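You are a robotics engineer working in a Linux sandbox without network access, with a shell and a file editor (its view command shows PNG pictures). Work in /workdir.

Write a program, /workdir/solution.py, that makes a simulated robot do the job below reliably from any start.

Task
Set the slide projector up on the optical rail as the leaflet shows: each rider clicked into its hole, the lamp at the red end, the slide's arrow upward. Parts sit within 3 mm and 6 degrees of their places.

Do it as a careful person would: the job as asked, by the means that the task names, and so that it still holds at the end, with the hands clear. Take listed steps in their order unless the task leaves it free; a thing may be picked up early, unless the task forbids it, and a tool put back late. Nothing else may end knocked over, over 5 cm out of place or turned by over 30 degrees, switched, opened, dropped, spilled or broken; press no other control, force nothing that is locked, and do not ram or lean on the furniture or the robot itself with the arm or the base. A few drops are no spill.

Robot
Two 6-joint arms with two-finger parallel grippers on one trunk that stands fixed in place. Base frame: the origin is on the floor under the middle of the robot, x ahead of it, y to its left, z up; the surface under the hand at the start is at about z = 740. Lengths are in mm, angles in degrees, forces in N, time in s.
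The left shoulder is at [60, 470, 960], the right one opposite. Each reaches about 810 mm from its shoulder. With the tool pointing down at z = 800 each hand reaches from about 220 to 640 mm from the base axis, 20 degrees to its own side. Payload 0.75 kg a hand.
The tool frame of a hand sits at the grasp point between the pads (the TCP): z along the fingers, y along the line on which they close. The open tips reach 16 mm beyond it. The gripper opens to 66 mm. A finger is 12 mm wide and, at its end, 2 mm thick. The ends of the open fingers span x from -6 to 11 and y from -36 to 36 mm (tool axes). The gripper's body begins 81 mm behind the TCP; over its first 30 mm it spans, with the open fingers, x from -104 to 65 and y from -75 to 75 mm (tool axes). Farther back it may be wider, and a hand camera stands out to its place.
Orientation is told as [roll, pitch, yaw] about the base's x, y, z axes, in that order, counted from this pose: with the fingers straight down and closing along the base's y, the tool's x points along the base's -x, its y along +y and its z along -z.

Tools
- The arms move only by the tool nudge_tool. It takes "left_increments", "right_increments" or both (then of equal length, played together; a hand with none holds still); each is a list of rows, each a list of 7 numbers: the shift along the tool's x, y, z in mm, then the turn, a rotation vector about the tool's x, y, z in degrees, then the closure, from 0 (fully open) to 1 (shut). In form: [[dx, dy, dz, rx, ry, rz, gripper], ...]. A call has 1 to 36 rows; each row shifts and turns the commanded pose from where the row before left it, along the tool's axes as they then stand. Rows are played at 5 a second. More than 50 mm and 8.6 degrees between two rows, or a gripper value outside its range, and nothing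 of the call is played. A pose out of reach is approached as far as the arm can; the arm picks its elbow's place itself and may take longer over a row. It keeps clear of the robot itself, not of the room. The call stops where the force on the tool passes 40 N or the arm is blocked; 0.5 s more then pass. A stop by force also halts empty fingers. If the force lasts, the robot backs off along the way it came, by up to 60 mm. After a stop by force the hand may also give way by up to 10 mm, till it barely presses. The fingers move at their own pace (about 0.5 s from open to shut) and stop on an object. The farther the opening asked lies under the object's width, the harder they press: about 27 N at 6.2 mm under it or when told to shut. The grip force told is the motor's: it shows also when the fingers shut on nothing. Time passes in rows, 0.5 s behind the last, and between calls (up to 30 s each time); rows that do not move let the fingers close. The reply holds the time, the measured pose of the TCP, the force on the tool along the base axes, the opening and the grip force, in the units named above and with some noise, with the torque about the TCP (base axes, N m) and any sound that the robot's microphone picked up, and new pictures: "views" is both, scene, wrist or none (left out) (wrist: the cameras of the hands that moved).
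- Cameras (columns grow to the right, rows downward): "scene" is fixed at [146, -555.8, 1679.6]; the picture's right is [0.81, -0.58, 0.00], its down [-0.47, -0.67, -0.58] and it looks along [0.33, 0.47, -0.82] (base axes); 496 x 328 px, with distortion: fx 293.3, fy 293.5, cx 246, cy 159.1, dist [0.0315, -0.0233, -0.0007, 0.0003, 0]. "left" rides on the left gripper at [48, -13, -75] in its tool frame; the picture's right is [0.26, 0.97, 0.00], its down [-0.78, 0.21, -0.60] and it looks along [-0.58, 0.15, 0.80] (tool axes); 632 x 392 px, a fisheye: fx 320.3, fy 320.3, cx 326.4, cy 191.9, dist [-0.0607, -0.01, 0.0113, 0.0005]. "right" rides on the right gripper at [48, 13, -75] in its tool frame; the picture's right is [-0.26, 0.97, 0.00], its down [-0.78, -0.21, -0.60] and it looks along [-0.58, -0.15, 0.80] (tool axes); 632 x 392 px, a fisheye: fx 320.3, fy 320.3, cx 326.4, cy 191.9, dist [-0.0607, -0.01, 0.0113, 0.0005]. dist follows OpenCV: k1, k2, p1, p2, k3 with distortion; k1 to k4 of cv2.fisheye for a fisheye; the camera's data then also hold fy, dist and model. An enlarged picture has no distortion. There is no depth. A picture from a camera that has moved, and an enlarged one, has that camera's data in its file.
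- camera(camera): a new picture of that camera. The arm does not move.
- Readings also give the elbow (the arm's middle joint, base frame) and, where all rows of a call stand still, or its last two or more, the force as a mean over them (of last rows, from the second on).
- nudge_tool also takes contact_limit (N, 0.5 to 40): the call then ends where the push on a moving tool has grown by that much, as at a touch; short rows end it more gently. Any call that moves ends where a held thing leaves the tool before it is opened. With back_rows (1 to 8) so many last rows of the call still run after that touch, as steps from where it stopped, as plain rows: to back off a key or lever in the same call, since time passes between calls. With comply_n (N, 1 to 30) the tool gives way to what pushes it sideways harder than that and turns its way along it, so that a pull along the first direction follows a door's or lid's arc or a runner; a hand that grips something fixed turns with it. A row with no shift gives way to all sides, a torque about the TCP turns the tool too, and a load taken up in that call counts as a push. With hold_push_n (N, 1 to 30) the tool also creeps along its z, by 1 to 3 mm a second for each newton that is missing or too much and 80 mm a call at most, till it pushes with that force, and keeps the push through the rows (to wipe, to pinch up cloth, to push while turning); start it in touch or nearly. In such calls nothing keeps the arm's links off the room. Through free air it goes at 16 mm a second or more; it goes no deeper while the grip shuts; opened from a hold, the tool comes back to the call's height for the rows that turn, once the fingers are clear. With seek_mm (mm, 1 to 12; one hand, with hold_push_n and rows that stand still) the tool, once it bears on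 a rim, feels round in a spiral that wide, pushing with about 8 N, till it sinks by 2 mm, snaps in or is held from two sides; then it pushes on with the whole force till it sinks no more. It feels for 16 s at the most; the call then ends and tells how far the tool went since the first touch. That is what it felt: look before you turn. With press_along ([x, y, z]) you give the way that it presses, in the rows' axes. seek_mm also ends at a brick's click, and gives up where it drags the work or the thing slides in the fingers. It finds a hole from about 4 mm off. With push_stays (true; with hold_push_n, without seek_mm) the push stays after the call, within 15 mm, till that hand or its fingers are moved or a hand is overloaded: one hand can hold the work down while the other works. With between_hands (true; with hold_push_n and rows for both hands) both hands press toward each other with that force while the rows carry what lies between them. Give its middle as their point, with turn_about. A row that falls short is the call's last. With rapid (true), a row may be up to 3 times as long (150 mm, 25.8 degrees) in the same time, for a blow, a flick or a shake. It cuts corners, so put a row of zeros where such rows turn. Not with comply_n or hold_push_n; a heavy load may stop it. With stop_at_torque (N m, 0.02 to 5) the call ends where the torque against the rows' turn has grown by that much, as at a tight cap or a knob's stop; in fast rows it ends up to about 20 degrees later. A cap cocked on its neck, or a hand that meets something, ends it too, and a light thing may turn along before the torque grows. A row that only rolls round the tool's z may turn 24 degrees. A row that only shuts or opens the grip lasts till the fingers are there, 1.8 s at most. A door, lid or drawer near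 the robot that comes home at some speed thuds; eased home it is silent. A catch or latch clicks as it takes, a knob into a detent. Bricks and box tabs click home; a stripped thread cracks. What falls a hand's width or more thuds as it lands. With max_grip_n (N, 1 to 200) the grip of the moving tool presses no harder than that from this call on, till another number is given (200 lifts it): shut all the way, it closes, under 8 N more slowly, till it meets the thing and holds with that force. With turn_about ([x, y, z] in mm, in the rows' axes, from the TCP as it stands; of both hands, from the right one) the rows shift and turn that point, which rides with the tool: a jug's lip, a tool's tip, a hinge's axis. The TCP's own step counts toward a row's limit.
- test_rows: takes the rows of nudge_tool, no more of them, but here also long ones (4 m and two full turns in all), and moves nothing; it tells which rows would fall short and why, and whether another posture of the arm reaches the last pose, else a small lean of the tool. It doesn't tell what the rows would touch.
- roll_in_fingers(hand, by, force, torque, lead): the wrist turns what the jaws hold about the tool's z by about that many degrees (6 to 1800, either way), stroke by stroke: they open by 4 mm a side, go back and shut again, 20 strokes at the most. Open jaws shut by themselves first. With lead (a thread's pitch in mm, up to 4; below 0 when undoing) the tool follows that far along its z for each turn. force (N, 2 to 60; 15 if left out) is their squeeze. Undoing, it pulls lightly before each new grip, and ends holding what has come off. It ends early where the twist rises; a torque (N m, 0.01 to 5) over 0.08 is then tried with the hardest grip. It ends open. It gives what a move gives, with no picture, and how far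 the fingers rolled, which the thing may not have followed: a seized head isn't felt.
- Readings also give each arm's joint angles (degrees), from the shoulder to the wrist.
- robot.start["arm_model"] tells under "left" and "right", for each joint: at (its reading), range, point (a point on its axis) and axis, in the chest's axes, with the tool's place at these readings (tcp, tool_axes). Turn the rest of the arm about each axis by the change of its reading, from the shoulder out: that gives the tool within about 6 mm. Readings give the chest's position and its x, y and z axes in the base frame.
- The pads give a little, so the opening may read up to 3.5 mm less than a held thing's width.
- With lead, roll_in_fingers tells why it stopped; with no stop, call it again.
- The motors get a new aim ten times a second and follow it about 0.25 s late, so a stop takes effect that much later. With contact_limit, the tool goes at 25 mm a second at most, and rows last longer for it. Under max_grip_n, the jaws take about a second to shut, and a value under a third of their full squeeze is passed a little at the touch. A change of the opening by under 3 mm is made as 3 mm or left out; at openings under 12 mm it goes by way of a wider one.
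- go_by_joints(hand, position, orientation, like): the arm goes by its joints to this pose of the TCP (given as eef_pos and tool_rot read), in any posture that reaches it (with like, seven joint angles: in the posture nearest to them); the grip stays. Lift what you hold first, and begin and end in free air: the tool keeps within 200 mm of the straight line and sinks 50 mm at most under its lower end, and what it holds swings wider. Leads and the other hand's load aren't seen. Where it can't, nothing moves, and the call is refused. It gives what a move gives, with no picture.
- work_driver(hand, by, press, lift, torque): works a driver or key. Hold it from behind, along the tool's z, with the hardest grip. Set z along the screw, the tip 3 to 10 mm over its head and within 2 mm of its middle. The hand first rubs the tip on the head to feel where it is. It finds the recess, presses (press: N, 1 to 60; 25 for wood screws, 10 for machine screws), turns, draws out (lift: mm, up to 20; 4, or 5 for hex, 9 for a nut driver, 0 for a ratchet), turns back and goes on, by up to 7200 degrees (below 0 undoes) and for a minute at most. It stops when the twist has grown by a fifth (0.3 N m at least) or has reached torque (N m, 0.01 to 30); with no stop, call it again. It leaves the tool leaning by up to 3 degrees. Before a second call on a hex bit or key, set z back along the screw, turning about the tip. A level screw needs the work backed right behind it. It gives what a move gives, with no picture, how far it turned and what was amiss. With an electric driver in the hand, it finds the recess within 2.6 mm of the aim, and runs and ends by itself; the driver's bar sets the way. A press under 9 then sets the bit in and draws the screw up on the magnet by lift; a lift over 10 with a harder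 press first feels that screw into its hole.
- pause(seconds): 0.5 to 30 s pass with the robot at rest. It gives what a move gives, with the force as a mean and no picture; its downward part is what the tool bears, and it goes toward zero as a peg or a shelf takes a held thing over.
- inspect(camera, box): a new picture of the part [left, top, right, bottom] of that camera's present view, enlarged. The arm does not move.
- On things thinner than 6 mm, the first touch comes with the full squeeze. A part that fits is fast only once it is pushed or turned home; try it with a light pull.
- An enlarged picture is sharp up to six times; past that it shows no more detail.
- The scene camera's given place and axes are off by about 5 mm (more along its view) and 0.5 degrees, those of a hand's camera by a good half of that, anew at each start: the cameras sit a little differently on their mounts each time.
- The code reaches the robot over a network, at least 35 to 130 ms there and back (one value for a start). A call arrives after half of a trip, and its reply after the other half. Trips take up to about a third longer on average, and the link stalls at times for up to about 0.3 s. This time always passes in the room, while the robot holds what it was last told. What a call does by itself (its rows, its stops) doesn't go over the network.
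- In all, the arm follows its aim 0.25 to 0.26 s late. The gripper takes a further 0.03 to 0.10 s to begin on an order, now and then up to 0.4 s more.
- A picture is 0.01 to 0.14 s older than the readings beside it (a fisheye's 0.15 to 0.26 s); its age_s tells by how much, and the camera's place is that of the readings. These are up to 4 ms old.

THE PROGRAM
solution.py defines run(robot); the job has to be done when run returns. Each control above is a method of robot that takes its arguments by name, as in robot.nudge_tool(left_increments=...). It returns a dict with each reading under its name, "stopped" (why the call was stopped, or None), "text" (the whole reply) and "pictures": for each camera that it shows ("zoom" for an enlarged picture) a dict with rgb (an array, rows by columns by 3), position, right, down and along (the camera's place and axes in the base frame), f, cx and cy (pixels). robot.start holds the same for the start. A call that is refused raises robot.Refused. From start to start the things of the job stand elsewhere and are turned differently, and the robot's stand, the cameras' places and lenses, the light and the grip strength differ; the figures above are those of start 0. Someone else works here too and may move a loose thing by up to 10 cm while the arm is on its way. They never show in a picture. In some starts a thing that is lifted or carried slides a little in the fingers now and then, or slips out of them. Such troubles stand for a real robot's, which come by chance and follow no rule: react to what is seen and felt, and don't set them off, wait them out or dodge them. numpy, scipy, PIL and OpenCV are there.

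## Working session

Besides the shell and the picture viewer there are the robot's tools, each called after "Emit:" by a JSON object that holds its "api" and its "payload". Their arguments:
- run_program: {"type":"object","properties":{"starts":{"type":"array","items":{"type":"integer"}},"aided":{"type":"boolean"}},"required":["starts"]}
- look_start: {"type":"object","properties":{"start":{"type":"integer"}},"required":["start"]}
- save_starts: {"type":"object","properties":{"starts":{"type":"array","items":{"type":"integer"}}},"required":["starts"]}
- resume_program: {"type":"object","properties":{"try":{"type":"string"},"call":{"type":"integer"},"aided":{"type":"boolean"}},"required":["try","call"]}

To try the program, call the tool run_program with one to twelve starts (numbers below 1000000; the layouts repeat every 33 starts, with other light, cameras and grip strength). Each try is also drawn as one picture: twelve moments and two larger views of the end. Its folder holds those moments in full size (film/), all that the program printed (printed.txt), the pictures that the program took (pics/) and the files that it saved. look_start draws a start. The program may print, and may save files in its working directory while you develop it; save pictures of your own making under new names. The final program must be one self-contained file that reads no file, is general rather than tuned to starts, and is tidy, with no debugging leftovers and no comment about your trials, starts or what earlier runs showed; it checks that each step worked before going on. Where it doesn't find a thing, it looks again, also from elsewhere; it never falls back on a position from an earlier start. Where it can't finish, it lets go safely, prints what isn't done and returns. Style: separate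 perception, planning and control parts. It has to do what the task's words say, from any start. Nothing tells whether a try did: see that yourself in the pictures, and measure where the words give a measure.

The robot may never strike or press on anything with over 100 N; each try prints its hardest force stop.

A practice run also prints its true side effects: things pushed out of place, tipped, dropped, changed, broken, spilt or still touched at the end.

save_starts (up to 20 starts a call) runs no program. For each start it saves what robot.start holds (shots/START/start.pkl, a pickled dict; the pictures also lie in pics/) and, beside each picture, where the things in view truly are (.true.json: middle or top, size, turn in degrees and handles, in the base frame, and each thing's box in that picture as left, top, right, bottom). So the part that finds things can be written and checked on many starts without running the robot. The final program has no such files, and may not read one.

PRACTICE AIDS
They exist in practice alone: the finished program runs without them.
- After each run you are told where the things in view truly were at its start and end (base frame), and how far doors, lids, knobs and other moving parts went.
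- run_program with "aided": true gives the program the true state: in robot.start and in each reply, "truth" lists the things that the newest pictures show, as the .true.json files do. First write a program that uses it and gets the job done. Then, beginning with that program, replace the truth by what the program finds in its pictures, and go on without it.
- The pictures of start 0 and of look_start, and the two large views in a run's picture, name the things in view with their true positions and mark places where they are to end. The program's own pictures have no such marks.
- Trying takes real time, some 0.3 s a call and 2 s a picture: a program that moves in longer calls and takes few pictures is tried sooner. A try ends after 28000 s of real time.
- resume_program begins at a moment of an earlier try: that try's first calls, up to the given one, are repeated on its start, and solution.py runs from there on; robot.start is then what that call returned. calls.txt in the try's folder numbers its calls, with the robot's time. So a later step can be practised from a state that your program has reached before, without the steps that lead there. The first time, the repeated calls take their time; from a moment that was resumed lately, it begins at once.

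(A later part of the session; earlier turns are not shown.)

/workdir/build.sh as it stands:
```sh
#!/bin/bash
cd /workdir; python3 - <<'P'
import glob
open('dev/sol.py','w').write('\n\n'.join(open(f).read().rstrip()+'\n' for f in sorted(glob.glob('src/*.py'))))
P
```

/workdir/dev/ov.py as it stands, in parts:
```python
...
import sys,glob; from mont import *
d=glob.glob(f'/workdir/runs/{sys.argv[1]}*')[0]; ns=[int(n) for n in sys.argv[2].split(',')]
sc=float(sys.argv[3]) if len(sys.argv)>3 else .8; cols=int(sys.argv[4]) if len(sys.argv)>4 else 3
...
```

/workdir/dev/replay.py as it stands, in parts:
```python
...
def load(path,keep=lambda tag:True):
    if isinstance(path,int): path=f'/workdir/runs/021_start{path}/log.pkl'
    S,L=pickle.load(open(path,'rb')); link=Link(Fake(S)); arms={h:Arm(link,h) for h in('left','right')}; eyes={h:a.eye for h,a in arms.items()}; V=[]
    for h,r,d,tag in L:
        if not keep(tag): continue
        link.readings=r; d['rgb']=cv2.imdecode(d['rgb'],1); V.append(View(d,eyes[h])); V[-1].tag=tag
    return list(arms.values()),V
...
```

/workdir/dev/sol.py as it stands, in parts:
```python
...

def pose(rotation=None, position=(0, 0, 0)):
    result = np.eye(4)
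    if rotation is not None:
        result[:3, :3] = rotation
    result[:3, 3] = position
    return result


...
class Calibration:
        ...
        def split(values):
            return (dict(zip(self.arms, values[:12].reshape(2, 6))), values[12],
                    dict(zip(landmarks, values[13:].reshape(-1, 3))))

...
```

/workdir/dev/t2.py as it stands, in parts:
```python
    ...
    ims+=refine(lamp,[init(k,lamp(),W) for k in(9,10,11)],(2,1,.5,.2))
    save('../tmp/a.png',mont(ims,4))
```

```bash
cd /workdir && cat > dev/arrow.py <<'E'
"""For plain runs: of the last zoom pictures, the one with most orange in the middle, turned upright."""
import sys,glob,json,cv2,numpy as np
ims=[]
for d in sorted(glob.glob(f'/workdir/runs/{sys.argv[1]}')):
    best=None
    for f in sorted(glob.glob(d+'/pics/*_zoom.png'),key=lambda s:int(s.split('/')[-1].split('_')[0]))[-7:]:
        im=cv2.imread(f); h=cv2.cvtColor(im,cv2.COLOR_BGR2HSV); H,W=im.shape[:2]
        c=json.load(open(f[:-3]+'json'))
        up=np.array([c['right'][2],c['down'][2]])
        ims_=(im,up,f)
        if best is None: best=[]
        best.append(ims_)
    row=[]
    for im,up,f in (best or [])[-int(sys.argv[2]) if len(sys.argv)>2 else -5:]:
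        H,W=im.shape[:2]
        M=cv2.getRotationMatrix2D((W/2,H/2),np.degrees(np.arctan2(up[0],-up[1])),330/max(H,W)); M[:,2]+=np.array([125,130])-[W/2,H/2]
        t=cv2.warpAffine(im,M,(250,260)); cv2.putText(t,d[-3:]+' '+f.split('/')[-1][:4],(3,15),0,.5,(0,255,255)); row.append(t)
    if row: ims.append(np.hstack(row))
for k in range(0,len(ims),4):
    cv2.imwrite(f'/workdir/tmp/arrow{k//4}.png',np.vstack(ims[k:k+4]))
print(len(ims))
E
python3 dev/arrow.py '039*'; ./build.sh; cp dev/sol.py solution.py
```

```text
1
```

View /workdir/tmp/arrow0.png

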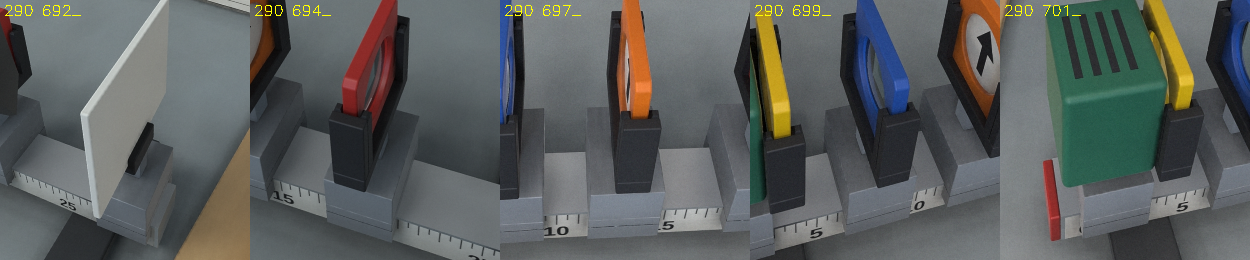

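Emit:
{"api": "run_program", "payload": {"starts": [292,293,294,295,296,297,298,299,300,301,302,303]}}

```text
start 292: the program ran to its end; ended at 826 s after 657 calls; force stops 0; side effects: none; picture: runs/040_start292/film.png
truly, at the start (base frame, mm): optical rail middle [470.0, -30.0, 757.0], turned -96.0 degrees; green lamp house middle [476.0, 545.0, 767.0], turned 113.0 degrees; black mount holder middle [525.0, 209.0, 787.0], turned -91.0 degrees; black mount holder middle [526.0, 284.0, 787.0], turned -91.0 degrees; black mount holder middle [549.0, -284.0, 787.0], turned -93.0 degrees; white screen middle [526.0, -438.0, 805.0], turned -93.0 degrees; yellow filter middle [527.0, 364.0, 774.0], turned -91.0 degrees; blue condenser lens middle [351.0, -429.0, 774.0], turned -93.0 degrees; orange arrow slide middle [355.0, -349.0, 774.0], turned -93.0 degrees; red projection lens middle [505.0, -357.0, 774.0], turned -93.0 degrees; grey rider middle [328.0, 219.0, 768.0], turned -71.0 degrees; grey rider middle [450.0, 182.0, 768.0], turned 82.0 degrees; grey rider middle [316.0, 285.0, 768.0], turned 157.0 degrees; grey rider middle [280.0, -262.0, 763.0], turned 126.0 degrees; grey rider middle [393.0, -262.0, 768.0], turned 5.0 degrees; left optics parts board middle [426.0, 285.0, 753.0], turned -91.0 degrees
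truly, at the end (base frame, mm): optical rail middle [358.0, -72.0, 757.0], turned -91.0 degrees; green lamp house middle [360.0, 62.0, 826.0], turned -93.0 degrees; black mount holder middle [358.0, -55.0, 818.0], turned -92.0 degrees; black mount holder middle [359.0, -2.0, 818.0], turned -91.0 degrees; black mount holder middle [357.0, -117.0, 818.0], turned -91.0 degrees; white screen middle [355.0, -214.0, 836.0], turned -91.0 degrees; yellow filter middle [359.0, 42.0, 847.0], turned -93.0 degrees; blue condenser lens middle [359.0, -2.0, 847.0], turned -92.0 degrees; orange arrow slide middle [358.0, -54.0, 847.0], turned -92.0 degrees; red projection lens middle [357.0, -116.0, 847.0], turned -91.0 degrees; grey rider middle [358.0, -54.0, 781.0], turned -91.0 degrees; grey rider middle [360.0, 63.0, 781.0], turned 89.0 degrees; grey rider middle [359.0, -2.0, 781.0], turned 89.0 degrees; grey rider middle [356.0, -215.0, 781.0], turned 89.0 degrees; grey rider middle [357.0, -117.0, 781.0], turned 89.0 degrees; right optics parts board middle [443.0, -353.0, 753.0], turned -93.0 degrees
Trying again: the place of the rider at station 5 is hidden.
The projector is set up.

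start 293: the program ran to its end; ended at 1115 s after 812 calls; force stops 0; side effects: none; picture: runs/040_start293/film.png
truly, at the start (base frame, mm): optical rail middle [474.0, -94.0, 757.0], turned 173.0 degrees; green lamp house middle [467.0, 287.0, 776.0], turned 79.0 degrees; black mount holder middle [592.0, 146.0, 787.0], turned -93.0 degrees; black mount holder middle [596.0, 221.0, 787.0], turned -93.0 degrees; black mount holder middle [603.0, -327.0, 787.0], turned -90.0 degrees; white screen middle [588.0, -482.0, 805.0], turned -90.0 degrees; yellow filter middle [600.0, 301.0, 774.0], turned -93.0 degrees; blue condenser lens middle [413.0, -482.0, 774.0], turned -90.0 degrees; orange arrow slide middle [413.0, -402.0, 774.0], turned -90.0 degrees; red projection lens middle [563.0, -402.0, 774.0], turned -90.0 degrees; grey rider middle [388.0, 92.0, 763.0], turned 29.0 degrees; grey rider middle [498.0, 51.0, 759.0], turned -129.0 degrees; grey rider middle [350.0, 184.0, 768.0], turned 152.0 degrees; grey rider middle [318.0, -357.0, 759.0], turned 91.0 degrees; grey rider middle [496.0, -288.0, 768.0], turned -143.0 degrees; left optics parts board middle [496.0, 226.0, 753.0], turned -93.0 degrees
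truly, at the end (base frame, mm): optical rail middle [398.0, -129.0, 757.0], turned -96.0 degrees; green lamp house middle [411.0, 4.0, 826.0], turned -95.0 degrees; black mount holder middle [400.0, -112.0, 818.0], turned -97.0 degrees; black mount holder middle [405.0, -60.0, 818.0], turned -96.0 degrees; black mount holder middle [393.0, -173.0, 819.0], turned -96.0 degrees; white screen middle [383.0, -272.0, 836.0], turned -96.0 degrees; yellow filter middle [409.0, -16.0, 847.0], turned -95.0 degrees; blue condenser lens middle [405.0, -59.0, 847.0], turned -96.0 degrees; orange arrow slide middle [400.0, -112.0, 847.0], turned -97.0 degrees; red projection lens middle [394.0, -172.0, 848.0], turned -96.0 degrees; grey rider middle [405.0, -60.0, 781.0], turned 85.0 degrees; grey rider middle [411.0, 5.0, 781.0], turned -95.0 degrees; grey rider middle [399.0, -111.0, 781.0], turned -96.0 degrees; grey rider middle [384.0, -271.0, 781.0], turned 84.0 degrees; grey rider middle [393.0, -174.0, 782.0], turned -96.0 degrees; right optics parts board middle [504.0, -402.0, 753.0], turned -90.0 degrees
The projector is set up.

start 294: the program ran to its end; ended at 883 s after 682 calls; force stops 0; side effects: none; picture: runs/040_start294/film.png
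truly, at the start (base frame, mm): optical rail middle [428.0, 67.0, 757.0], turned 1.0 degrees; green lamp house middle [545.0, 643.0, 767.0], turned -121.0 degrees; black mount holder middle [548.0, 256.0, 787.0], turned -88.0 degrees; black mount holder middle [546.0, 331.0, 787.0], turned -88.0 degrees; black mount holder middle [585.0, -263.0, 787.0], turned -92.0 degrees; white screen middle [565.0, -417.0, 805.0], turned -92.0 degrees; yellow filter middle [543.0, 411.0, 774.0], turned -88.0 degrees; blue condenser lens middle [390.0, -412.0, 774.0], turned -92.0 degrees; orange arrow slide middle [393.0, -332.0, 774.0], turned -92.0 degrees; red projection lens middle [543.0, -337.0, 774.0], turned -92.0 degrees; grey rider middle [347.0, 173.0, 763.0], turned -121.0 degrees; grey rider middle [469.0, 175.0, 759.0], turned 158.0 degrees; grey rider middle [326.0, 307.0, 768.0], turned -88.0 degrees; grey rider middle [333.0, -134.0, 759.0], turned -34.0 degrees; grey rider middle [506.0, -279.0, 768.0], turned -3.0 degrees; left optics parts board middle [446.0, 327.0, 753.0], turned -88.0 degrees
truly, at the end (base frame, mm): optical rail middle [408.0, -29.0, 757.0], turned -59.0 degrees; green lamp house middle [340.0, 86.0, 826.0], turned -58.0 degrees; black mount holder middle [373.0, 31.0, 818.0], turned -59.0 degrees; black mount holder middle [399.0, -14.0, 818.0], turned -59.0 degrees; black mount holder middle [431.0, -68.0, 818.0], turned -58.0 degrees; white screen middle [482.0, -152.0, 836.0], turned -60.0 degrees; yellow filter middle [350.0, 69.0, 847.0], turned -58.0 degrees; blue condenser lens middle [373.0, 31.0, 847.0], turned -59.0 degrees; orange arrow slide middle [399.0, -14.0, 847.0], turned -59.0 degrees; red projection lens middle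 [431.0, -68.0, 847.0], turned -58.0 degrees; grey rider middle [399.0, -14.0, 781.0], turned -59.0 degrees; grey rider middle [339.0, 86.0, 781.0], turned 122.0 degrees; grey rider middle [373.0, 30.0, 781.0], turned -59.0 degrees; grey rider middle [432.0, -68.0, 781.0], turned -58.0 degrees; grey rider middle [482.0, -152.0, 781.0], turned -59.0 degrees; left optics parts board middle [445.0, 326.0, 753.0], turned -88.0 degrees
Trying again: the rider is not where it was.
The projector is set up.

start 295: the program ran to its end; ended at 1016 s after 775 calls; force stops 0; side effects: none; picture: runs/040_start295/film.png
truly, at the start (base frame, mm): optical rail middle [516.0, 10.0, 757.0], turned 180.0 degrees; green lamp house middle [410.0, 495.0, 767.0], turned 164.0 degrees; black mount holder middle [653.0, 217.0, 787.0], turned -90.0 degrees; black mount holder middle [653.0, 292.0, 787.0], turned -90.0 degrees; black mount holder middle [653.0, -277.0, 787.0], turned -90.0 degrees; white screen middle [638.0, -432.0, 805.0], turned -90.0 degrees; yellow filter middle [653.0, 372.0, 774.0], turned -90.0 degrees; blue condenser lens middle [463.0, -432.0, 774.0], turned -90.0 degrees; orange arrow slide middle [463.0, -352.0, 774.0], turned -90.0 degrees; red projection lens middle [613.0, -352.0, 774.0], turned -90.0 degrees; grey rider middle [432.0, 135.0, 759.0], turned -114.0 degrees; grey rider middle [540.0, 217.0, 768.0], turned 119.0 degrees; grey rider middle [396.0, 302.0, 765.0], turned 83.0 degrees; grey rider middle [477.0, -200.0, 763.0], turned 133.0 degrees; grey rider middle [497.0, -279.0, 768.0], turned 40.0 degrees; left optics parts board middle [553.0, 292.0, 753.0], turned -90.0 degrees
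truly, at the end (base frame, mm): optical rail middle [425.0, -79.0, 757.0], turned -90.0 degrees; green lamp house middle [425.0, 55.0, 826.0], turned -90.0 degrees; black mount holder middle [425.0, -62.0, 818.0], turned -90.0 degrees; black mount holder middle [425.0, -10.0, 818.0], turned -90.0 degrees; black mount holder middle [426.0, -125.0, 818.0], turned -89.0 degrees; white screen middle [426.0, -223.0, 836.0], turned -89.0 degrees; yellow filter middle [426.0, 35.0, 847.0], turned -90.0 degrees; blue condenser lens middle [426.0, -9.0, 847.0], turned -90.0 degrees; orange arrow slide middle [425.0, -62.0, 847.0], turned -90.0 degrees; red projection lens middle [426.0, -124.0, 847.0], turned -89.0 degrees; grey rider middle [425.0, 55.0, 781.0], turned -90.0 degrees; grey rider middle [425.0, -10.0, 781.0], turned 90.0 degrees; grey rider middle [425.0, -62.0, 781.0], turned 89.0 degrees; grey rider middle [425.0, -125.0, 781.0], turned 91.0 degrees; grey rider middle [426.0, -223.0, 781.0], turned 90.0 degrees; right optics parts board middle [548.0, -353.0, 753.0], turned -90.0 degrees
Trying again: the rail is not where it was.
Trying again: the holder could not be brought to its place as it was held.
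The projector is set up.

start 296: the program ran to its end; ended at 938 s after 705 calls; force stops 0; side effects: none; picture: runs/040_start296/film.png
truly, at the start (base frame, mm): optical rail middle [496.0, -35.0, 757.0], turned -93.0 degrees; green lamp house middle [352.0, 535.0, 767.0], turned 118.0 degrees; black mount holder middle [603.0, 217.0, 787.0], turned -90.0 degrees; black mount holder middle [603.0, 292.0, 787.0], turned -90.0 degrees; black mount holder middle [592.0, -288.0, 787.0], turned -89.0 degrees; white screen middle [581.0, -443.0, 805.0], turned -89.0 degrees; yellow filter middle [603.0, 372.0, 774.0], turned -90.0 degrees; blue condenser lens middle [406.0, -448.0, 774.0], turned -89.0 degrees; orange arrow slide middle [404.0, -368.0, 774.0], turned -89.0 degrees; red projection lens middle [554.0, -364.0, 774.0], turned -89.0 degrees; grey rider middle [362.0, 120.0, 759.0], turned -11.0 degrees; grey rider middle [529.0, 236.0, 768.0], turned -13.0 degrees; grey rider middle [322.0, 256.0, 763.0], turned 9.0 degrees; grey rider middle [370.0, -163.0, 759.0], turned -172.0 degrees; grey rider middle [440.0, -269.0, 768.0], turned 97.0 degrees; left optics parts board middle [503.0, 292.0, 753.0], turned -90.0 degrees
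truly, at the end (base frame, mm): optical rail middle [390.0, -87.0, 757.0], turned -90.0 degrees; green lamp house middle [389.0, 47.0, 826.0], turned -90.0 degrees; black mount holder middle [390.0, -70.0, 818.0], turned -90.0 degrees; black mount holder middle [389.0, -17.0, 818.0], turned -90.0 degrees; black mount holder middle [391.0, -132.0, 818.0], turned -90.0 degrees; white screen middle [391.0, -230.0, 836.0], turned -89.0 degrees; yellow filter middle [389.0, 27.0, 847.0], turned -90.0 degrees; blue condenser lens middle [389.0, -17.0, 847.0], turned -90.0 degrees; red projection lens middle [391.0, -131.0, 847.0], turned -90.0 degrees; grey rider middle [389.0, 47.0, 781.0], turned -90.0 degrees; grey rider middle [390.0, -70.0, 781.0], turned -90.0 degrees; grey rider middle [389.0, -18.0, 781.0], turned 90.0 degrees; grey rider middle [391.0, -230.0, 781.0], turned 89.0 degrees; grey rider middle [390.0, -132.0, 781.0], turned 90.0 degrees; right optics parts board middle [497.0, -365.0, 753.0], turned -89.0 degrees; left optics parts board middle [506.0, 291.0, 753.0], turned -90.0 degrees
The projector is set up.

start 297: the program ran to its end; ended at 859 s after 658 calls; force stops 0; side effects: none; picture: runs/040_start297/film.png
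truly, at the start (base frame, mm): optical rail middle [425.0, -17.0, 757.0], turned -151.0 degrees; green lamp house middle [452.0, 409.0, 776.0], turned 137.0 degrees; black mount holder middle [584.0, 272.0, 787.0], turned -85.0 degrees; black mount holder middle [578.0, 346.0, 787.0], turned -85.0 degrees; black mount holder middle [572.0, -329.0, 787.0], turned -92.0 degrees; yellow filter middle [571.0, 426.0, 774.0], turned -85.0 degrees; blue condenser lens middle [377.0, -477.0, 774.0], turned -92.0 degrees; orange arrow slide middle [380.0, -397.0, 774.0], turned -92.0 degrees; grey rider middle [407.0, 201.0, 763.0], turned -172.0 degrees; grey rider middle [546.0, 208.0, 763.0], turned 41.0 degrees; grey rider middle [402.0, 266.0, 768.0], turned -153.0 degrees; grey rider middle [378.0, -188.0, 759.0], turned -62.0 degrees; grey rider middle [505.0, -295.0, 768.0], turned -161.0 degrees; left optics parts board middle [478.0, 338.0, 753.0], turned -85.0 degrees; optics leaflet middle [718.0, -30.0, 873.0], turned -90.0 degrees
truly, at the end (base frame, mm): optical rail middle [354.0, -103.0, 757.0], turned -91.0 degrees; green lamp house middle [357.0, 30.0, 826.0], turned -91.0 degrees; black mount holder middle [354.0, -85.0, 818.0], turned -92.0 degrees; black mount holder middle [356.0, -33.0, 818.0], turned -91.0 degrees; black mount holder middle [353.0, -148.0, 818.0], turned -91.0 degrees; white screen middle [350.0, -246.0, 836.0], turned -91.0 degrees; yellow filter middle [356.0, 10.0, 848.0], turned -91.0 degrees; blue condenser lens middle [356.0, -33.0, 847.0], turned -91.0 degrees; orange arrow slide middle [354.0, -85.0, 847.0], turned -92.0 degrees; red projection lens middle [353.0, -148.0, 847.0], turned -91.0 degrees; grey rider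 middle [355.0, -33.0, 781.0], turned -91.0 degrees; grey rider middle [354.0, -85.0, 781.0], turned -93.0 degrees; grey rider middle [357.0, 31.0, 781.0], turned -91.0 degrees; grey rider middle [352.0, -148.0, 781.0], turned -92.0 degrees; grey rider middle [350.0, -246.0, 781.0], turned -92.0 degrees; right optics parts board middle [470.0, -400.0, 753.0], turned -92.0 degrees
The projector is set up.

start 298: the program ran to its end; ended at 866 s after 663 calls; force stops 0; side effects: none; picture: runs/040_start298/film.png
truly, at the start (base frame, mm): optical rail middle [422.0, 2.0, 757.0], turned 164.0 degrees; green lamp house middle [309.0, 575.0, 768.0], turned 0.0 degrees; black mount holder middle [538.0, 266.0, 787.0], turned -90.0 degrees; black mount holder middle [538.0, 341.0, 787.0], turned -90.0 degrees; black mount holder middle [553.0, -249.0, 787.0], turned -90.0 degrees; white screen middle [539.0, -404.0, 805.0], turned -90.0 degrees; yellow filter middle [538.0, 421.0, 774.0], turned -90.0 degrees; blue condenser lens middle [364.0, -405.0, 774.0], turned -90.0 degrees; orange arrow slide middle [363.0, -325.0, 774.0], turned -90.0 degrees; red projection lens middle [513.0, -324.0, 774.0], turned -90.0 degrees; grey rider middle [280.0, 189.0, 759.0], turned 12.0 degrees; grey rider middle [483.0, 223.0, 768.0], turned -115.0 degrees; grey rider middle [371.0, 280.0, 768.0], turned -113.0 degrees; grey rider middle [277.0, -139.0, 759.0], turned -159.0 degrees; grey rider middle [402.0, -173.0, 759.0], turned 64.0 degrees; left optics parts board middle [438.0, 341.0, 753.0], turned -90.0 degrees
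truly, at the end (base frame, mm): optical rail middle [353.0, -32.0, 757.0], turned -95.0 degrees; green lamp house middle [365.0, 101.0, 826.0], turned -96.0 degrees; black mount holder middle [355.0, -14.0, 818.0], turned -95.0 degrees; black mount holder middle [360.0, 37.0, 818.0], turned -94.0 degrees; black mount holder middle [349.0, -77.0, 818.0], turned -96.0 degrees; white screen middle [340.0, -175.0, 836.0], turned -95.0 degrees; yellow filter middle [363.0, 82.0, 847.0], turned -95.0 degrees; blue condenser lens middle [360.0, 37.0, 847.0], turned -94.0 degrees; orange arrow slide middle [355.0, -15.0, 847.0], turned -95.0 degrees; red projection lens middle [350.0, -78.0, 847.0], turned -95.0 degrees; grey rider middle [355.0, -15.0, 781.0], turned 85.0 degrees; grey rider middle [360.0, 37.0, 781.0], turned -95.0 degrees; grey rider middle [366.0, 102.0, 781.0], turned -96.0 degrees; grey rider middle [349.0, -77.0, 781.0], turned 84.0 degrees; grey rider middle [340.0, -175.0, 781.0], turned 84.0 degrees; left optics parts board middle [439.0, 341.0, 753.0], turned -90.0 degrees
Trying again: the rail is not where it was.
The projector is set up.

start 299: the program ran to its end; ended at 1142 s after 837 calls; force stops 0; side effects: none; picture: runs/040_start299/film.png
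truly, at the start (base frame, mm): optical rail middle [486.0, -28.0, 757.0], turned 82.0 degrees; green lamp house middle [446.0, 555.0, 767.0], turned 70.0 degrees; black mount holder middle [603.0, 217.0, 787.0], turned -90.0 degrees; black mount holder middle [603.0, 292.0, 787.0], turned -90.0 degrees; black mount holder middle [622.0, -308.0, 787.0], turned -92.0 degrees; white screen middle [602.0, -462.0, 805.0], turned -92.0 degrees; yellow filter middle [603.0, 372.0, 774.0], turned -90.0 degrees; blue condenser lens middle [427.0, -456.0, 774.0], turned -92.0 degrees; orange arrow slide middle [430.0, -376.0, 774.0], turned -92.0 degrees; grey rider middle [344.0, 193.0, 768.0], turned -25.0 degrees; grey rider middle [443.0, 299.0, 768.0], turned 176.0 degrees; grey rider middle [319.0, 357.0, 763.0], turned 99.0 degrees; grey rider middle [346.0, -297.0, 763.0], turned 40.0 degrees; grey rider middle [454.0, -253.0, 765.0], turned 176.0 degrees; left optics parts board middle [503.0, 292.0, 753.0], turned -90.0 degrees; right optics parts board middle [520.0, -380.0, 753.0], turned -92.0 degrees
truly, at the end (base frame, mm): optical rail middle [409.0, -81.0, 757.0], turned -83.0 degrees; green lamp house middle [392.0, 52.0, 826.0], turned -82.0 degrees; black mount holder middle [407.0, -63.0, 818.0], turned -82.0 degrees; black mount holder middle [401.0, -12.0, 818.0], turned -82.0 degrees; black mount holder middle [415.0, -126.0, 818.0], turned -83.0 degrees; white screen middle [603.0, -462.0, 805.0], turned -92.0 degrees; yellow filter middle [395.0, 32.0, 847.0], turned -82.0 degrees; blue condenser lens middle [401.0, -11.0, 847.0], turned -82.0 degrees; orange arrow slide middle [408.0, -63.0, 847.0], turned -82.0 degrees; red projection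 lens middle [416.0, -126.0, 847.0], turned -83.0 degrees; grey rider middle [400.0, -12.0, 781.0], turned -81.0 degrees; grey rider middle [407.0, -63.0, 781.0], turned 98.0 degrees; grey rider middle [392.0, 53.0, 781.0], turned 98.0 degrees; grey rider middle [415.0, -126.0, 781.0], turned -83.0 degrees; grey rider middle [427.0, -223.0, 784.0], turned 97.0 degrees; right optics parts board middle [521.0, -379.0, 753.0], turned -92.0 degrees
Trying again: the right arm fell short of its aim: stopped in row 14 (right hand): the held thing left the tool; the commanded pose is now the measured one.
Not done: rider at station 5, screen at station 5

start 300: the program ran to its end; ended at 942 s after 712 calls; force stops 0; side effects: none; picture: runs/040_start300/film.png
truly, at the start (base frame, mm): optical rail middle [476.0, -41.0, 757.0], turned -86.0 degrees; green lamp house middle [742.0, 440.0, 767.0], turned 46.0 degrees; black mount holder middle [542.0, 210.0, 787.0], turned -93.0 degrees; black mount holder middle [546.0, 285.0, 787.0], turned -93.0 degrees; black mount holder middle [553.0, -277.0, 787.0], turned -90.0 degrees; white screen middle [538.0, -432.0, 805.0], turned -90.0 degrees; yellow filter middle [550.0, 365.0, 774.0], turned -93.0 degrees; blue condenser lens middle [363.0, -432.0, 774.0], turned -90.0 degrees; orange arrow slide middle [363.0, -352.0, 774.0], turned -90.0 degrees; red projection lens middle [513.0, -352.0, 774.0], turned -90.0 degrees; grey rider middle [268.0, 149.0, 756.0], turned 51.0 degrees; grey rider middle [397.0, 232.0, 768.0], turned -61.0 degrees; grey rider middle [325.0, 307.0, 768.0], turned -116.0 degrees; grey rider middle [326.0, -154.0, 759.0], turned -156.0 degrees; grey rider middle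 [461.0, -300.0, 768.0], turned 51.0 degrees; right optics parts board middle [453.0, -352.0, 753.0], turned -90.0 degrees
truly, at the end (base frame, mm): optical rail middle [354.0, -79.0, 757.0], turned -90.0 degrees; green lamp house middle [354.0, 55.0, 826.0], turned -90.0 degrees; black mount holder middle [355.0, -9.0, 818.0], turned -91.0 degrees; black mount holder middle [354.0, -61.0, 818.0], turned -90.0 degrees; black mount holder middle [354.0, -124.0, 818.0], turned -91.0 degrees; white screen middle [354.0, -222.0, 836.0], turned -89.0 degrees; yellow filter middle [354.0, 36.0, 848.0], turned -89.0 degrees; blue condenser lens middle [355.0, -9.0, 847.0], turned -91.0 degrees; orange arrow slide middle [355.0, -61.0, 847.0], turned -90.0 degrees; red projection lens middle [354.0, -125.0, 847.0], turned -91.0 degrees; grey rider middle [354.0, -61.0, 781.0], turned 91.0 degrees; grey rider middle [355.0, 56.0, 781.0], turned -89.0 degrees; grey rider middle [355.0, -9.0, 781.0], turned -90.0 degrees; grey rider middle [354.0, -124.0, 781.0], turned -90.0 degrees; grey rider middle [354.0, -222.0, 781.0], turned 89.0 degrees; right optics parts board middle [457.0, -350.0, 753.0], turned -90.0 degrees
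The projector is set up.

start 301: the program ran to its end; ended at 947 s after 684 calls; force stops 0; side effects: none; picture: runs/040_start301/film.png
truly, at the start (base frame, mm): optical rail middle [428.0, -72.0, 757.0], turned 12.0 degrees; green lamp house middle [536.0, 461.0, 767.0], turned -13.0 degrees; black mount holder middle [553.0, 217.0, 787.0], turned -90.0 degrees; black mount holder middle [553.0, 292.0, 787.0], turned -90.0 degrees; black mount holder middle [585.0, -323.0, 787.0], turned -93.0 degrees; white screen middle [563.0, -477.0, 805.0], turned -93.0 degrees; yellow filter middle [553.0, 372.0, 774.0], turned -90.0 degrees; blue condenser lens middle [388.0, -469.0, 774.0], turned -93.0 degrees; orange arrow slide middle [392.0, -389.0, 774.0], turned -93.0 degrees; red projection lens middle [542.0, -396.0, 774.0], turned -93.0 degrees; grey rider middle [301.0, 157.0, 763.0], turned 112.0 degrees; grey rider middle [401.0, 175.0, 768.0], turned 115.0 degrees; grey rider middle [306.0, 271.0, 768.0], turned -54.0 degrees; grey rider middle [335.0, -334.0, 768.0], turned 39.0 degrees; grey rider middle [460.0, -277.0, 768.0], turned 57.0 degrees; left optics parts board middle [453.0, 292.0, 753.0], turned -90.0 degrees
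truly, at the end (base frame, mm): optical rail middle [424.0, -77.0, 757.0], turned -90.0 degrees; green lamp house middle [426.0, 56.0, 826.0], turned -90.0 degrees; black mount holder middle [424.0, -60.0, 818.0], turned -90.0 degrees; black mount holder middle [425.0, -8.0, 818.0], turned -90.0 degrees; black mount holder middle [424.0, -123.0, 818.0], turned -90.0 degrees; white screen middle [424.0, -220.0, 836.0], turned -90.0 degrees; yellow filter middle [426.0, 37.0, 847.0], turned -90.0 degrees; blue condenser lens middle [425.0, -8.0, 847.0], turned -90.0 degrees; orange arrow slide middle [425.0, -59.0, 847.0], turned -90.0 degrees; red projection lens middle [425.0, -123.0, 847.0], turned -90.0 degrees; grey rider middle [424.0, -60.0, 781.0], turned 91.0 degrees; grey rider middle [425.0, 57.0, 781.0], turned 90.0 degrees; grey rider middle [425.0, -8.0, 781.0], turned 90.0 degrees; grey rider middle [424.0, -221.0, 781.0], turned 90.0 degrees; grey rider middle [424.0, -123.0, 781.0], turned 90.0 degrees; right optics parts board middle [487.0, -392.0, 753.0], turned -92.0 degrees
Trying again: the rider is not where it was.
The projector is set up.

start 302: the program ran to its end; ended at 915 s after 723 calls; force stops 0; side effects: none; picture: runs/040_start302/film.png
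truly, at the start (base frame, mm): optical rail middle [425.0, 4.0, 757.0], turned -91.0 degrees; green lamp house middle [357.0, 420.0, 784.0], turned -90.0 degrees; black mount holder middle [537.0, 299.0, 787.0], turned -97.0 degrees; black mount holder middle [547.0, 374.0, 787.0], turned -97.0 degrees; black mount holder middle [553.0, -227.0, 787.0], turned -90.0 degrees; white screen middle [538.0, -382.0, 805.0], turned -90.0 degrees; yellow filter middle [557.0, 453.0, 774.0], turned -97.0 degrees; blue condenser lens middle [363.0, -382.0, 774.0], turned -90.0 degrees; orange arrow slide middle [363.0, -302.0, 774.0], turned -90.0 degrees; red projection lens middle [513.0, -302.0, 774.0], turned -90.0 degrees; grey rider middle [302.0, 158.0, 759.0], turned -51.0 degrees; grey rider middle [383.0, 302.0, 768.0], turned -85.0 degrees; grey rider middle [309.0, 350.0, 768.0], turned -14.0 degrees; grey rider middle [289.0, -130.0, 759.0], turned 99.0 degrees; grey rider middle [454.0, -245.0, 768.0], turned -101.0 degrees; left optics parts board middle [448.0, 386.0, 753.0], turned -97.0 degrees
truly, at the end (base frame, mm): optical rail middle [425.0, 5.0, 757.0], turned -91.0 degrees; green lamp house middle [427.0, 138.0, 826.0], turned -91.0 degrees; black mount holder middle [427.0, 74.0, 818.0], turned -92.0 degrees; black mount holder middle [425.0, 22.0, 818.0], turned -92.0 degrees; black mount holder middle [424.0, -41.0, 818.0], turned -91.0 degrees; white screen middle [423.0, -139.0, 836.0], turned -91.0 degrees; yellow filter middle [427.0, 118.0, 847.0], turned -91.0 degrees; blue condenser lens middle [427.0, 74.0, 847.0], turned -92.0 degrees; orange arrow slide middle [425.0, 23.0, 847.0], turned -92.0 degrees; red projection lens middle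 [424.0, -41.0, 847.0], turned -91.0 degrees; grey rider middle [426.0, 74.0, 781.0], turned -91.0 degrees; grey rider middle [427.0, 139.0, 781.0], turned -91.0 degrees; grey rider middle [425.0, 22.0, 781.0], turned 89.0 degrees; grey rider middle [423.0, -139.0, 781.0], turned 89.0 degrees; grey rider middle [424.0, -41.0, 781.0], turned -91.0 degrees; left optics parts board middle [449.0, 386.0, 753.0], turned -97.0 degrees
Trying again: the screen at station 5 is not in its seat.
Trying again: the screen at station 5 is not in its seat.
The projector is set up.

start 303: the program ran to its end; ended at 847 s after 668 calls; force stops 0; side effects: none; picture: runs/040_start303/film.png
truly, at the start (base frame, mm): optical rail middle [551.0, -36.0, 757.0], turned -100.0 degrees; green lamp house middle [474.0, 403.0, 795.0], turned -150.0 degrees; black mount holder middle [579.0, 216.0, 787.0], turned -93.0 degrees; black mount holder middle [582.0, 291.0, 787.0], turned -93.0 degrees; black mount holder middle [600.0, -291.0, 787.0], turned -92.0 degrees; white screen middle [580.0, -446.0, 805.0], turned -92.0 degrees; yellow filter middle [586.0, 371.0, 774.0], turned -93.0 degrees; blue condenser lens middle [406.0, -441.0, 774.0], turned -92.0 degrees; orange arrow slide middle [408.0, -361.0, 774.0], turned -92.0 degrees; red projection lens middle [558.0, -365.0, 774.0], turned -92.0 degrees; grey rider middle [323.0, 197.0, 765.0], turned 85.0 degrees; grey rider middle [509.0, 240.0, 768.0], turned 19.0 degrees; grey rider middle [423.0, 293.0, 768.0], turned 3.0 degrees; grey rider middle [403.0, -189.0, 759.0], turned -16.0 degrees; grey rider middle [521.0, -292.0, 768.0], turned -74.0 degrees; left optics parts board middle [483.0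, 295.0, 753.0], turned -93.0 degrees
truly, at the end (base frame, mm): optical rail middle [399.0, -82.0, 757.0], turned -91.0 degrees; green lamp house middle [401.0, 50.0, 826.0], turned -91.0 degrees; black mount holder middle [400.0, -13.0, 818.0], turned -91.0 degrees; black mount holder middle [400.0, -64.0, 818.0], turned -91.0 degrees; black mount holder middle [399.0, -128.0, 818.0], turned -91.0 degrees; white screen middle [398.0, -226.0, 836.0], turned -91.0 degrees; yellow filter middle [401.0, 30.0, 847.0], turned -92.0 degrees; blue condenser lens middle [400.0, -12.0, 847.0], turned -91.0 degrees; orange arrow slide middle [400.0, -65.0, 847.0], turned -91.0 degrees; red projection lens middle [400.0, -127.0, 847.0], turned -91.0 degrees; grey rider middle [400.0, -13.0, 781.0], turned -90.0 degrees; grey rider middle [400.0, -65.0, 781.0], turned -91.0 degrees; grey rider middle [401.0, 52.0, 781.0], turned -91.0 degrees; grey rider middle [398.0, -226.0, 781.0], turned 88.0 degrees; grey rider middle [399.0, -128.0, 781.0], turned -91.0 degrees; right optics parts board middle [505.0, -364.0, 753.0], turned -91.0 degrees
Trying again: the lamp is not where it was.
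The projector is set up.
```

```bash
cd /workdir && python3 dev/arrow.py '040*'
```

```text
12
```

View /workdir/tmp/arrow0.png

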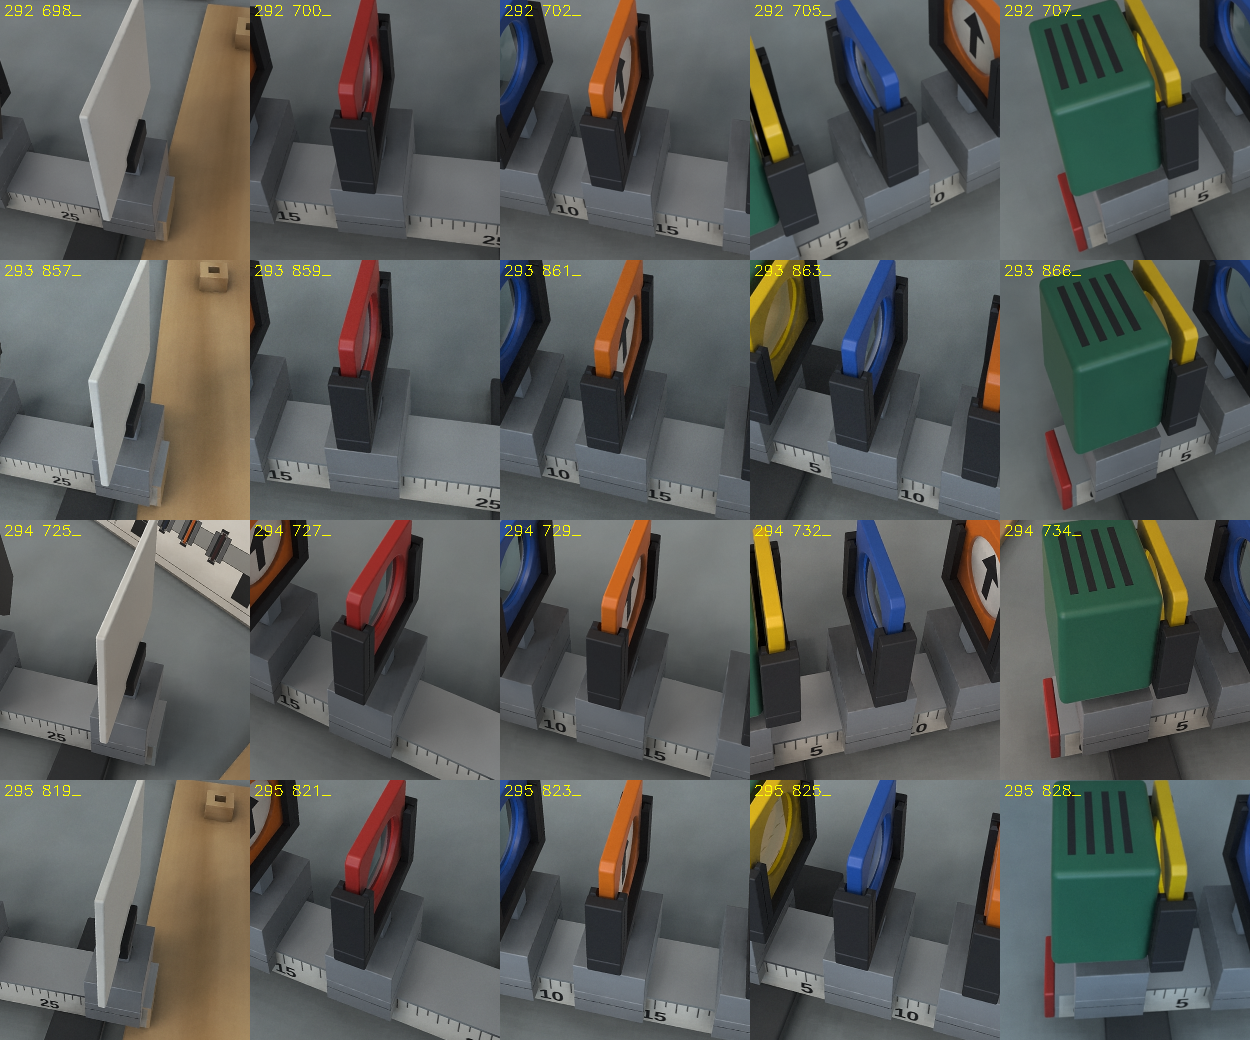

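View /workdir/tmp/arrow1.png

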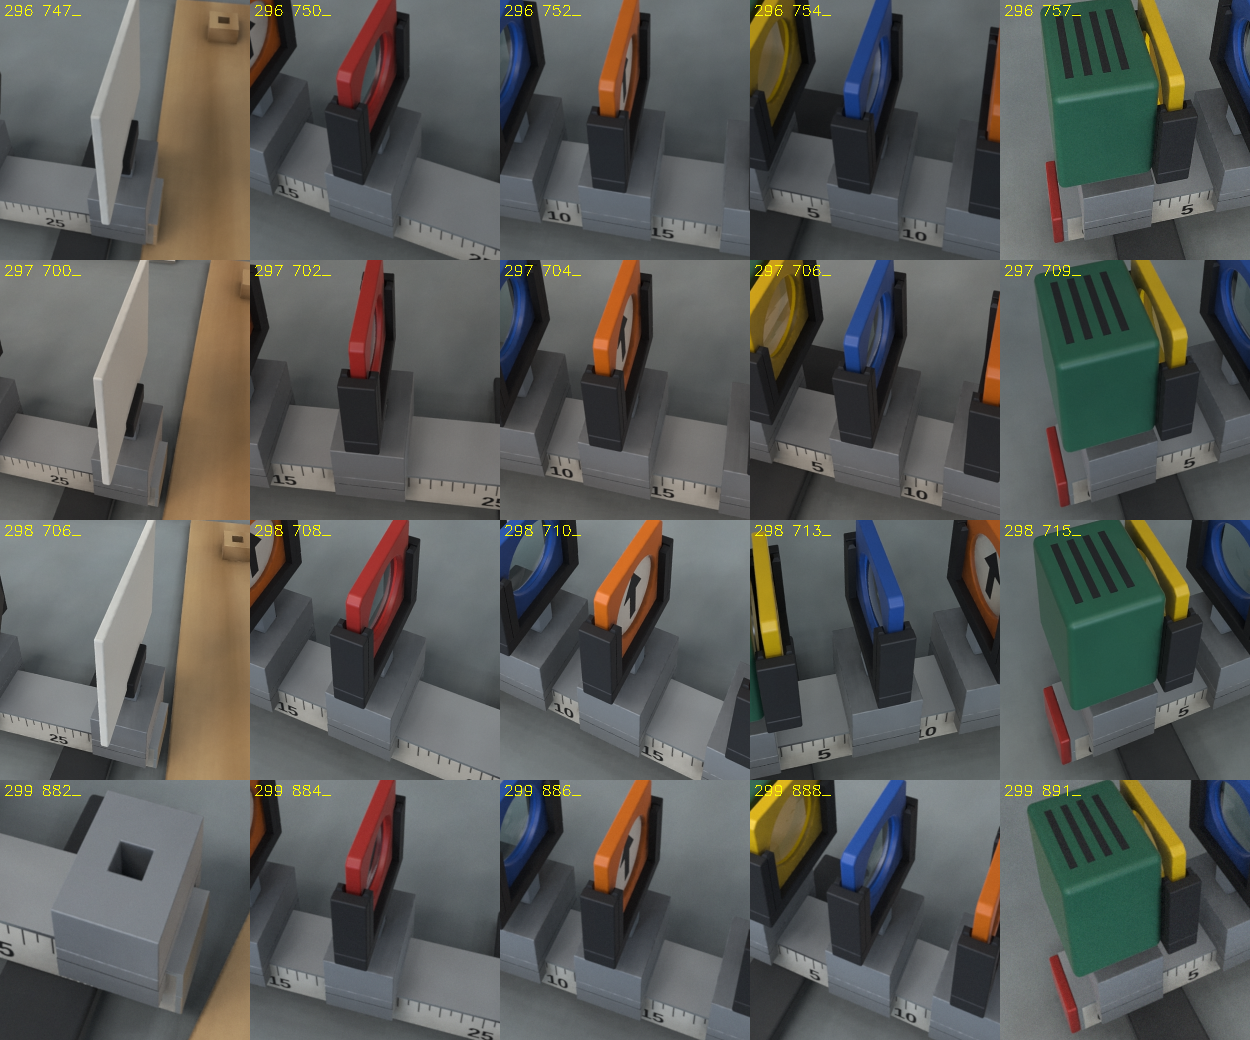

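View /workdir/tmp/arrow2.png

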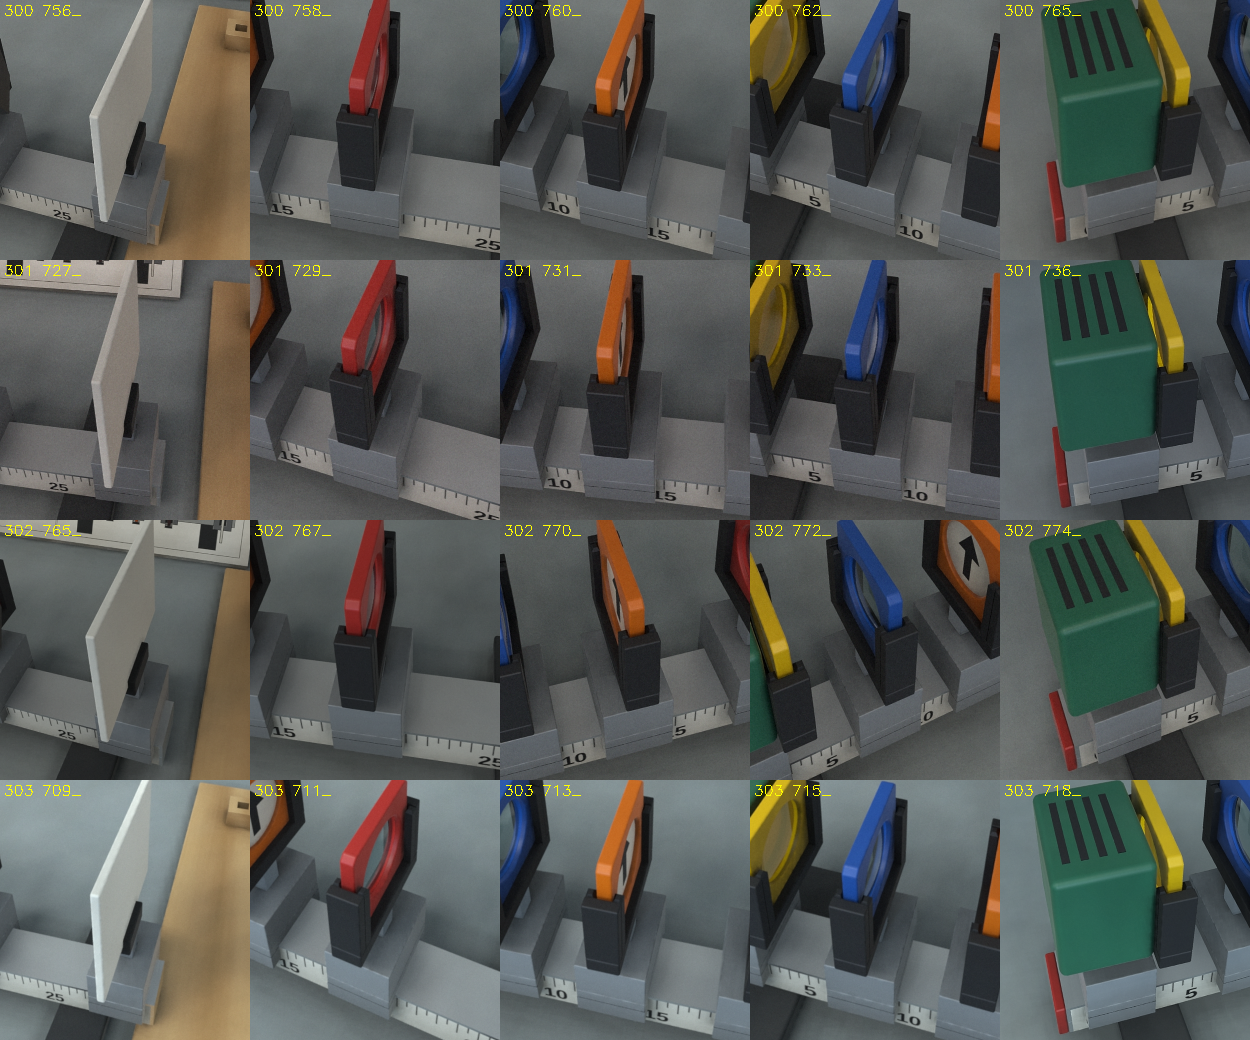

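```bash
cd /workdir; mkdir -p keep && cp -r runs/040_start299 keep/ && ls runs/040_start299/pics | wc -l
```

```text
334
```

```bash
cd /workdir && python3 - <<'E'
import glob,json,cv2,numpy as np
d='runs/040_start299'
fs=sorted(glob.glob(d+'/pics/*_zoom.png'),key=lambda s:int(s.split('/')[-1].split('_')[0]))
out=[]
T=np.array([427,-223,784.])
for f in fs:
    c=json.load(open(f[:-3]+'json'))
    v=T-np.array(c['position']); ang=np.degrees(np.arccos(v@c['along']/np.linalg.norm(v)))
    if ang<14 and np.linalg.norm(v)<330:
        im=cv2.imread(f);H,W=im.shape[:2]
        up=np.array([c['right'][2],c['down'][2]])
        M=cv2.getRotationMatrix2D((W/2,H/2),np.degrees(np.arctan2(up[0],-up[1])),380/max(H,W)); M[:,2]+=np.array([125,125])-[W/2,H/2]
        t=cv2.warpAffine(im,M,(250,250)); cv2.putText(t,f.split('/')[-1][:4],(3,15),0,.5,(0,255,255)); out.append(t)
print(len(out))
out=out[:30]
C=6; out+=[out[0]*0]*(-len(out)%C)
cv2.imwrite('tmp/a.png',np.vstack([np.hstack(out[i:i+C]) for i in range(0,len(out),C)]))
E
grep -n "def plan_press" -A32 src/50_plan.py; grep -n "def is_done" -B12 -A22 src/40_scene.py; grep -n "leans" -B2 -A6 src/40_scene.py | head -60
```

```text
9
231:def plan_press(scene, part, arms):
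232-    """The easiest way to set the fingertips on the crown of a part that is in its seat.
233-
234-    A rider that is down but leans is pressed on its high side, though not so far out that the rail could tip.
235-    """
236-    crown, holds = part.kind.crown, []
237-    if part.kind is RIDER and part.leans and part.gap < 2.5:
238-        high, hole = unit((EZ - part.up) @ scene.rail.frame[:3, :3] * [1, 1, 0]), part.seat.hole[:3, 3]
239-        crown = Pinch(np.cross(EZ, high), np.clip(hole + crown.point + 12 * high, -149, 149) - hole, 12)
240-    edge = 4.8 if part.kind in (RIDER, LAMP) else 1.5
241-    for arm, across, slant in itertools.product(arms, (crown.axis, -crown.axis), (-22, -11, 0, 11, 22)):
242-        stance = tool_pose(across, turn(across * slant) @ -EZ, crown.point, FINGERTIP + np.sign(slant) * edge * EX)
243-        holds.append(Hold(part, arm, crown, inverse(part.twist) @ stance))
244-    costs = hold_costs(holds, [part.frame], Obstacles(scene, part))[0]
245-    strains = [hold.arm.links.strain(part.frame @ hold.grasp) for hold in holds]
246-    return holds[np.argmin(np.minimum(costs, 20) + np.minimum(strains, 50))]
247-
248-
249-def next_probe(misses):
250-    """Where to aim next in a seat's mouth, given the spots at which the part did not go in (nan: says nothing)."""
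251-    spots = np.stack(np.meshgrid(*2 * [np.linspace(-4, 4, 33)]), -1)
252-    odds = np.exp(-0.5 * (length(spots) / 1.3) ** 2)
253-    for miss in misses:
254-        odds *= 1 - 0.85 / (1 + (np.nanmax(abs(spots - miss), axis=-1) / 1.2) ** 6)
255-    return spots.reshape(-1, 2)[cv2.GaussianBlur(odds, (0, 0), 3.5).argmax()]
77-        self.parts = [Part(seat.kind) for seat in self.seats]
78-        self.rail = Part(RAIL)
79-        self.empty_stands = []
80-        self.ground = None
81-
82-    def occupant(self, seat):
83-        return next((part for part in self.parts if part.seat is seat), None)
84-
85-    def is_filled(self, seat):
86-        part = self.occupant(seat)
87-        return part is not None and seat.accepts(part.kind, part.twist)
88-
89:    def is_done(self, seat):
90-        return self.is_filled(seat) and self.occupant(seat).is_home
91-
92-    def is_ready(self, seat):
93-        return seat.base is None or self.is_done(seat.base)
94-
95-    def loose(self):
96-        return [part for part in self.parts if not part.lost and part.seat is None]
97-
98-    def mounted(self, without=None):
99-        return [self.rail, *(part for part in self.parts if part.seat and part is not without)]
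100-
101-    def column(self, station):
102-        """The parts that stand on each other at a station, from the rider up."""
103-        return [self.occupant(seat) for seat in self.seats if seat.station == station and self.occupant(seat)]
104-
105-    def place_rail(self, frame):
106-        self.rail.frame = pose(turn(EZ * heading(frame[:3, 0])), (*frame[:2, 3], self.ground.table))
107-        self.rail.lost = False
108-        for part in self.parts:
109-            if part.seat:
110-                self.settle(part)
111-
17-
18-    @property
19:    def leans(self):
20-        return angle_between(self.up, EZ) > (1.3 if self.kind is RIDER else 1.8)
21-
22-    @property
23-    def is_home(self):
24-        if self.kind is RIDER:
25:            return (self.clicked and not self.leans) or (self.gap < 2 and self.presses > 2)
26:        return self.gap < max(2, self.kind.entry / 11) and not self.leans
27-
28-    def encloses(self, kind, frame):
29-        """Whether a part that seems to be at this pose is really just a piece of this one."""
30-        centres = apply(inverse(self.frame) @ frame, kind.shape.corners.mean(1))
31-        return (length(self.middle - apply(frame, kind.shape.middle)) < 12
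32-                or kind is HOLDER and (self.kind.shape.distance(centres) < 2.5).mean() > 0.6)
```

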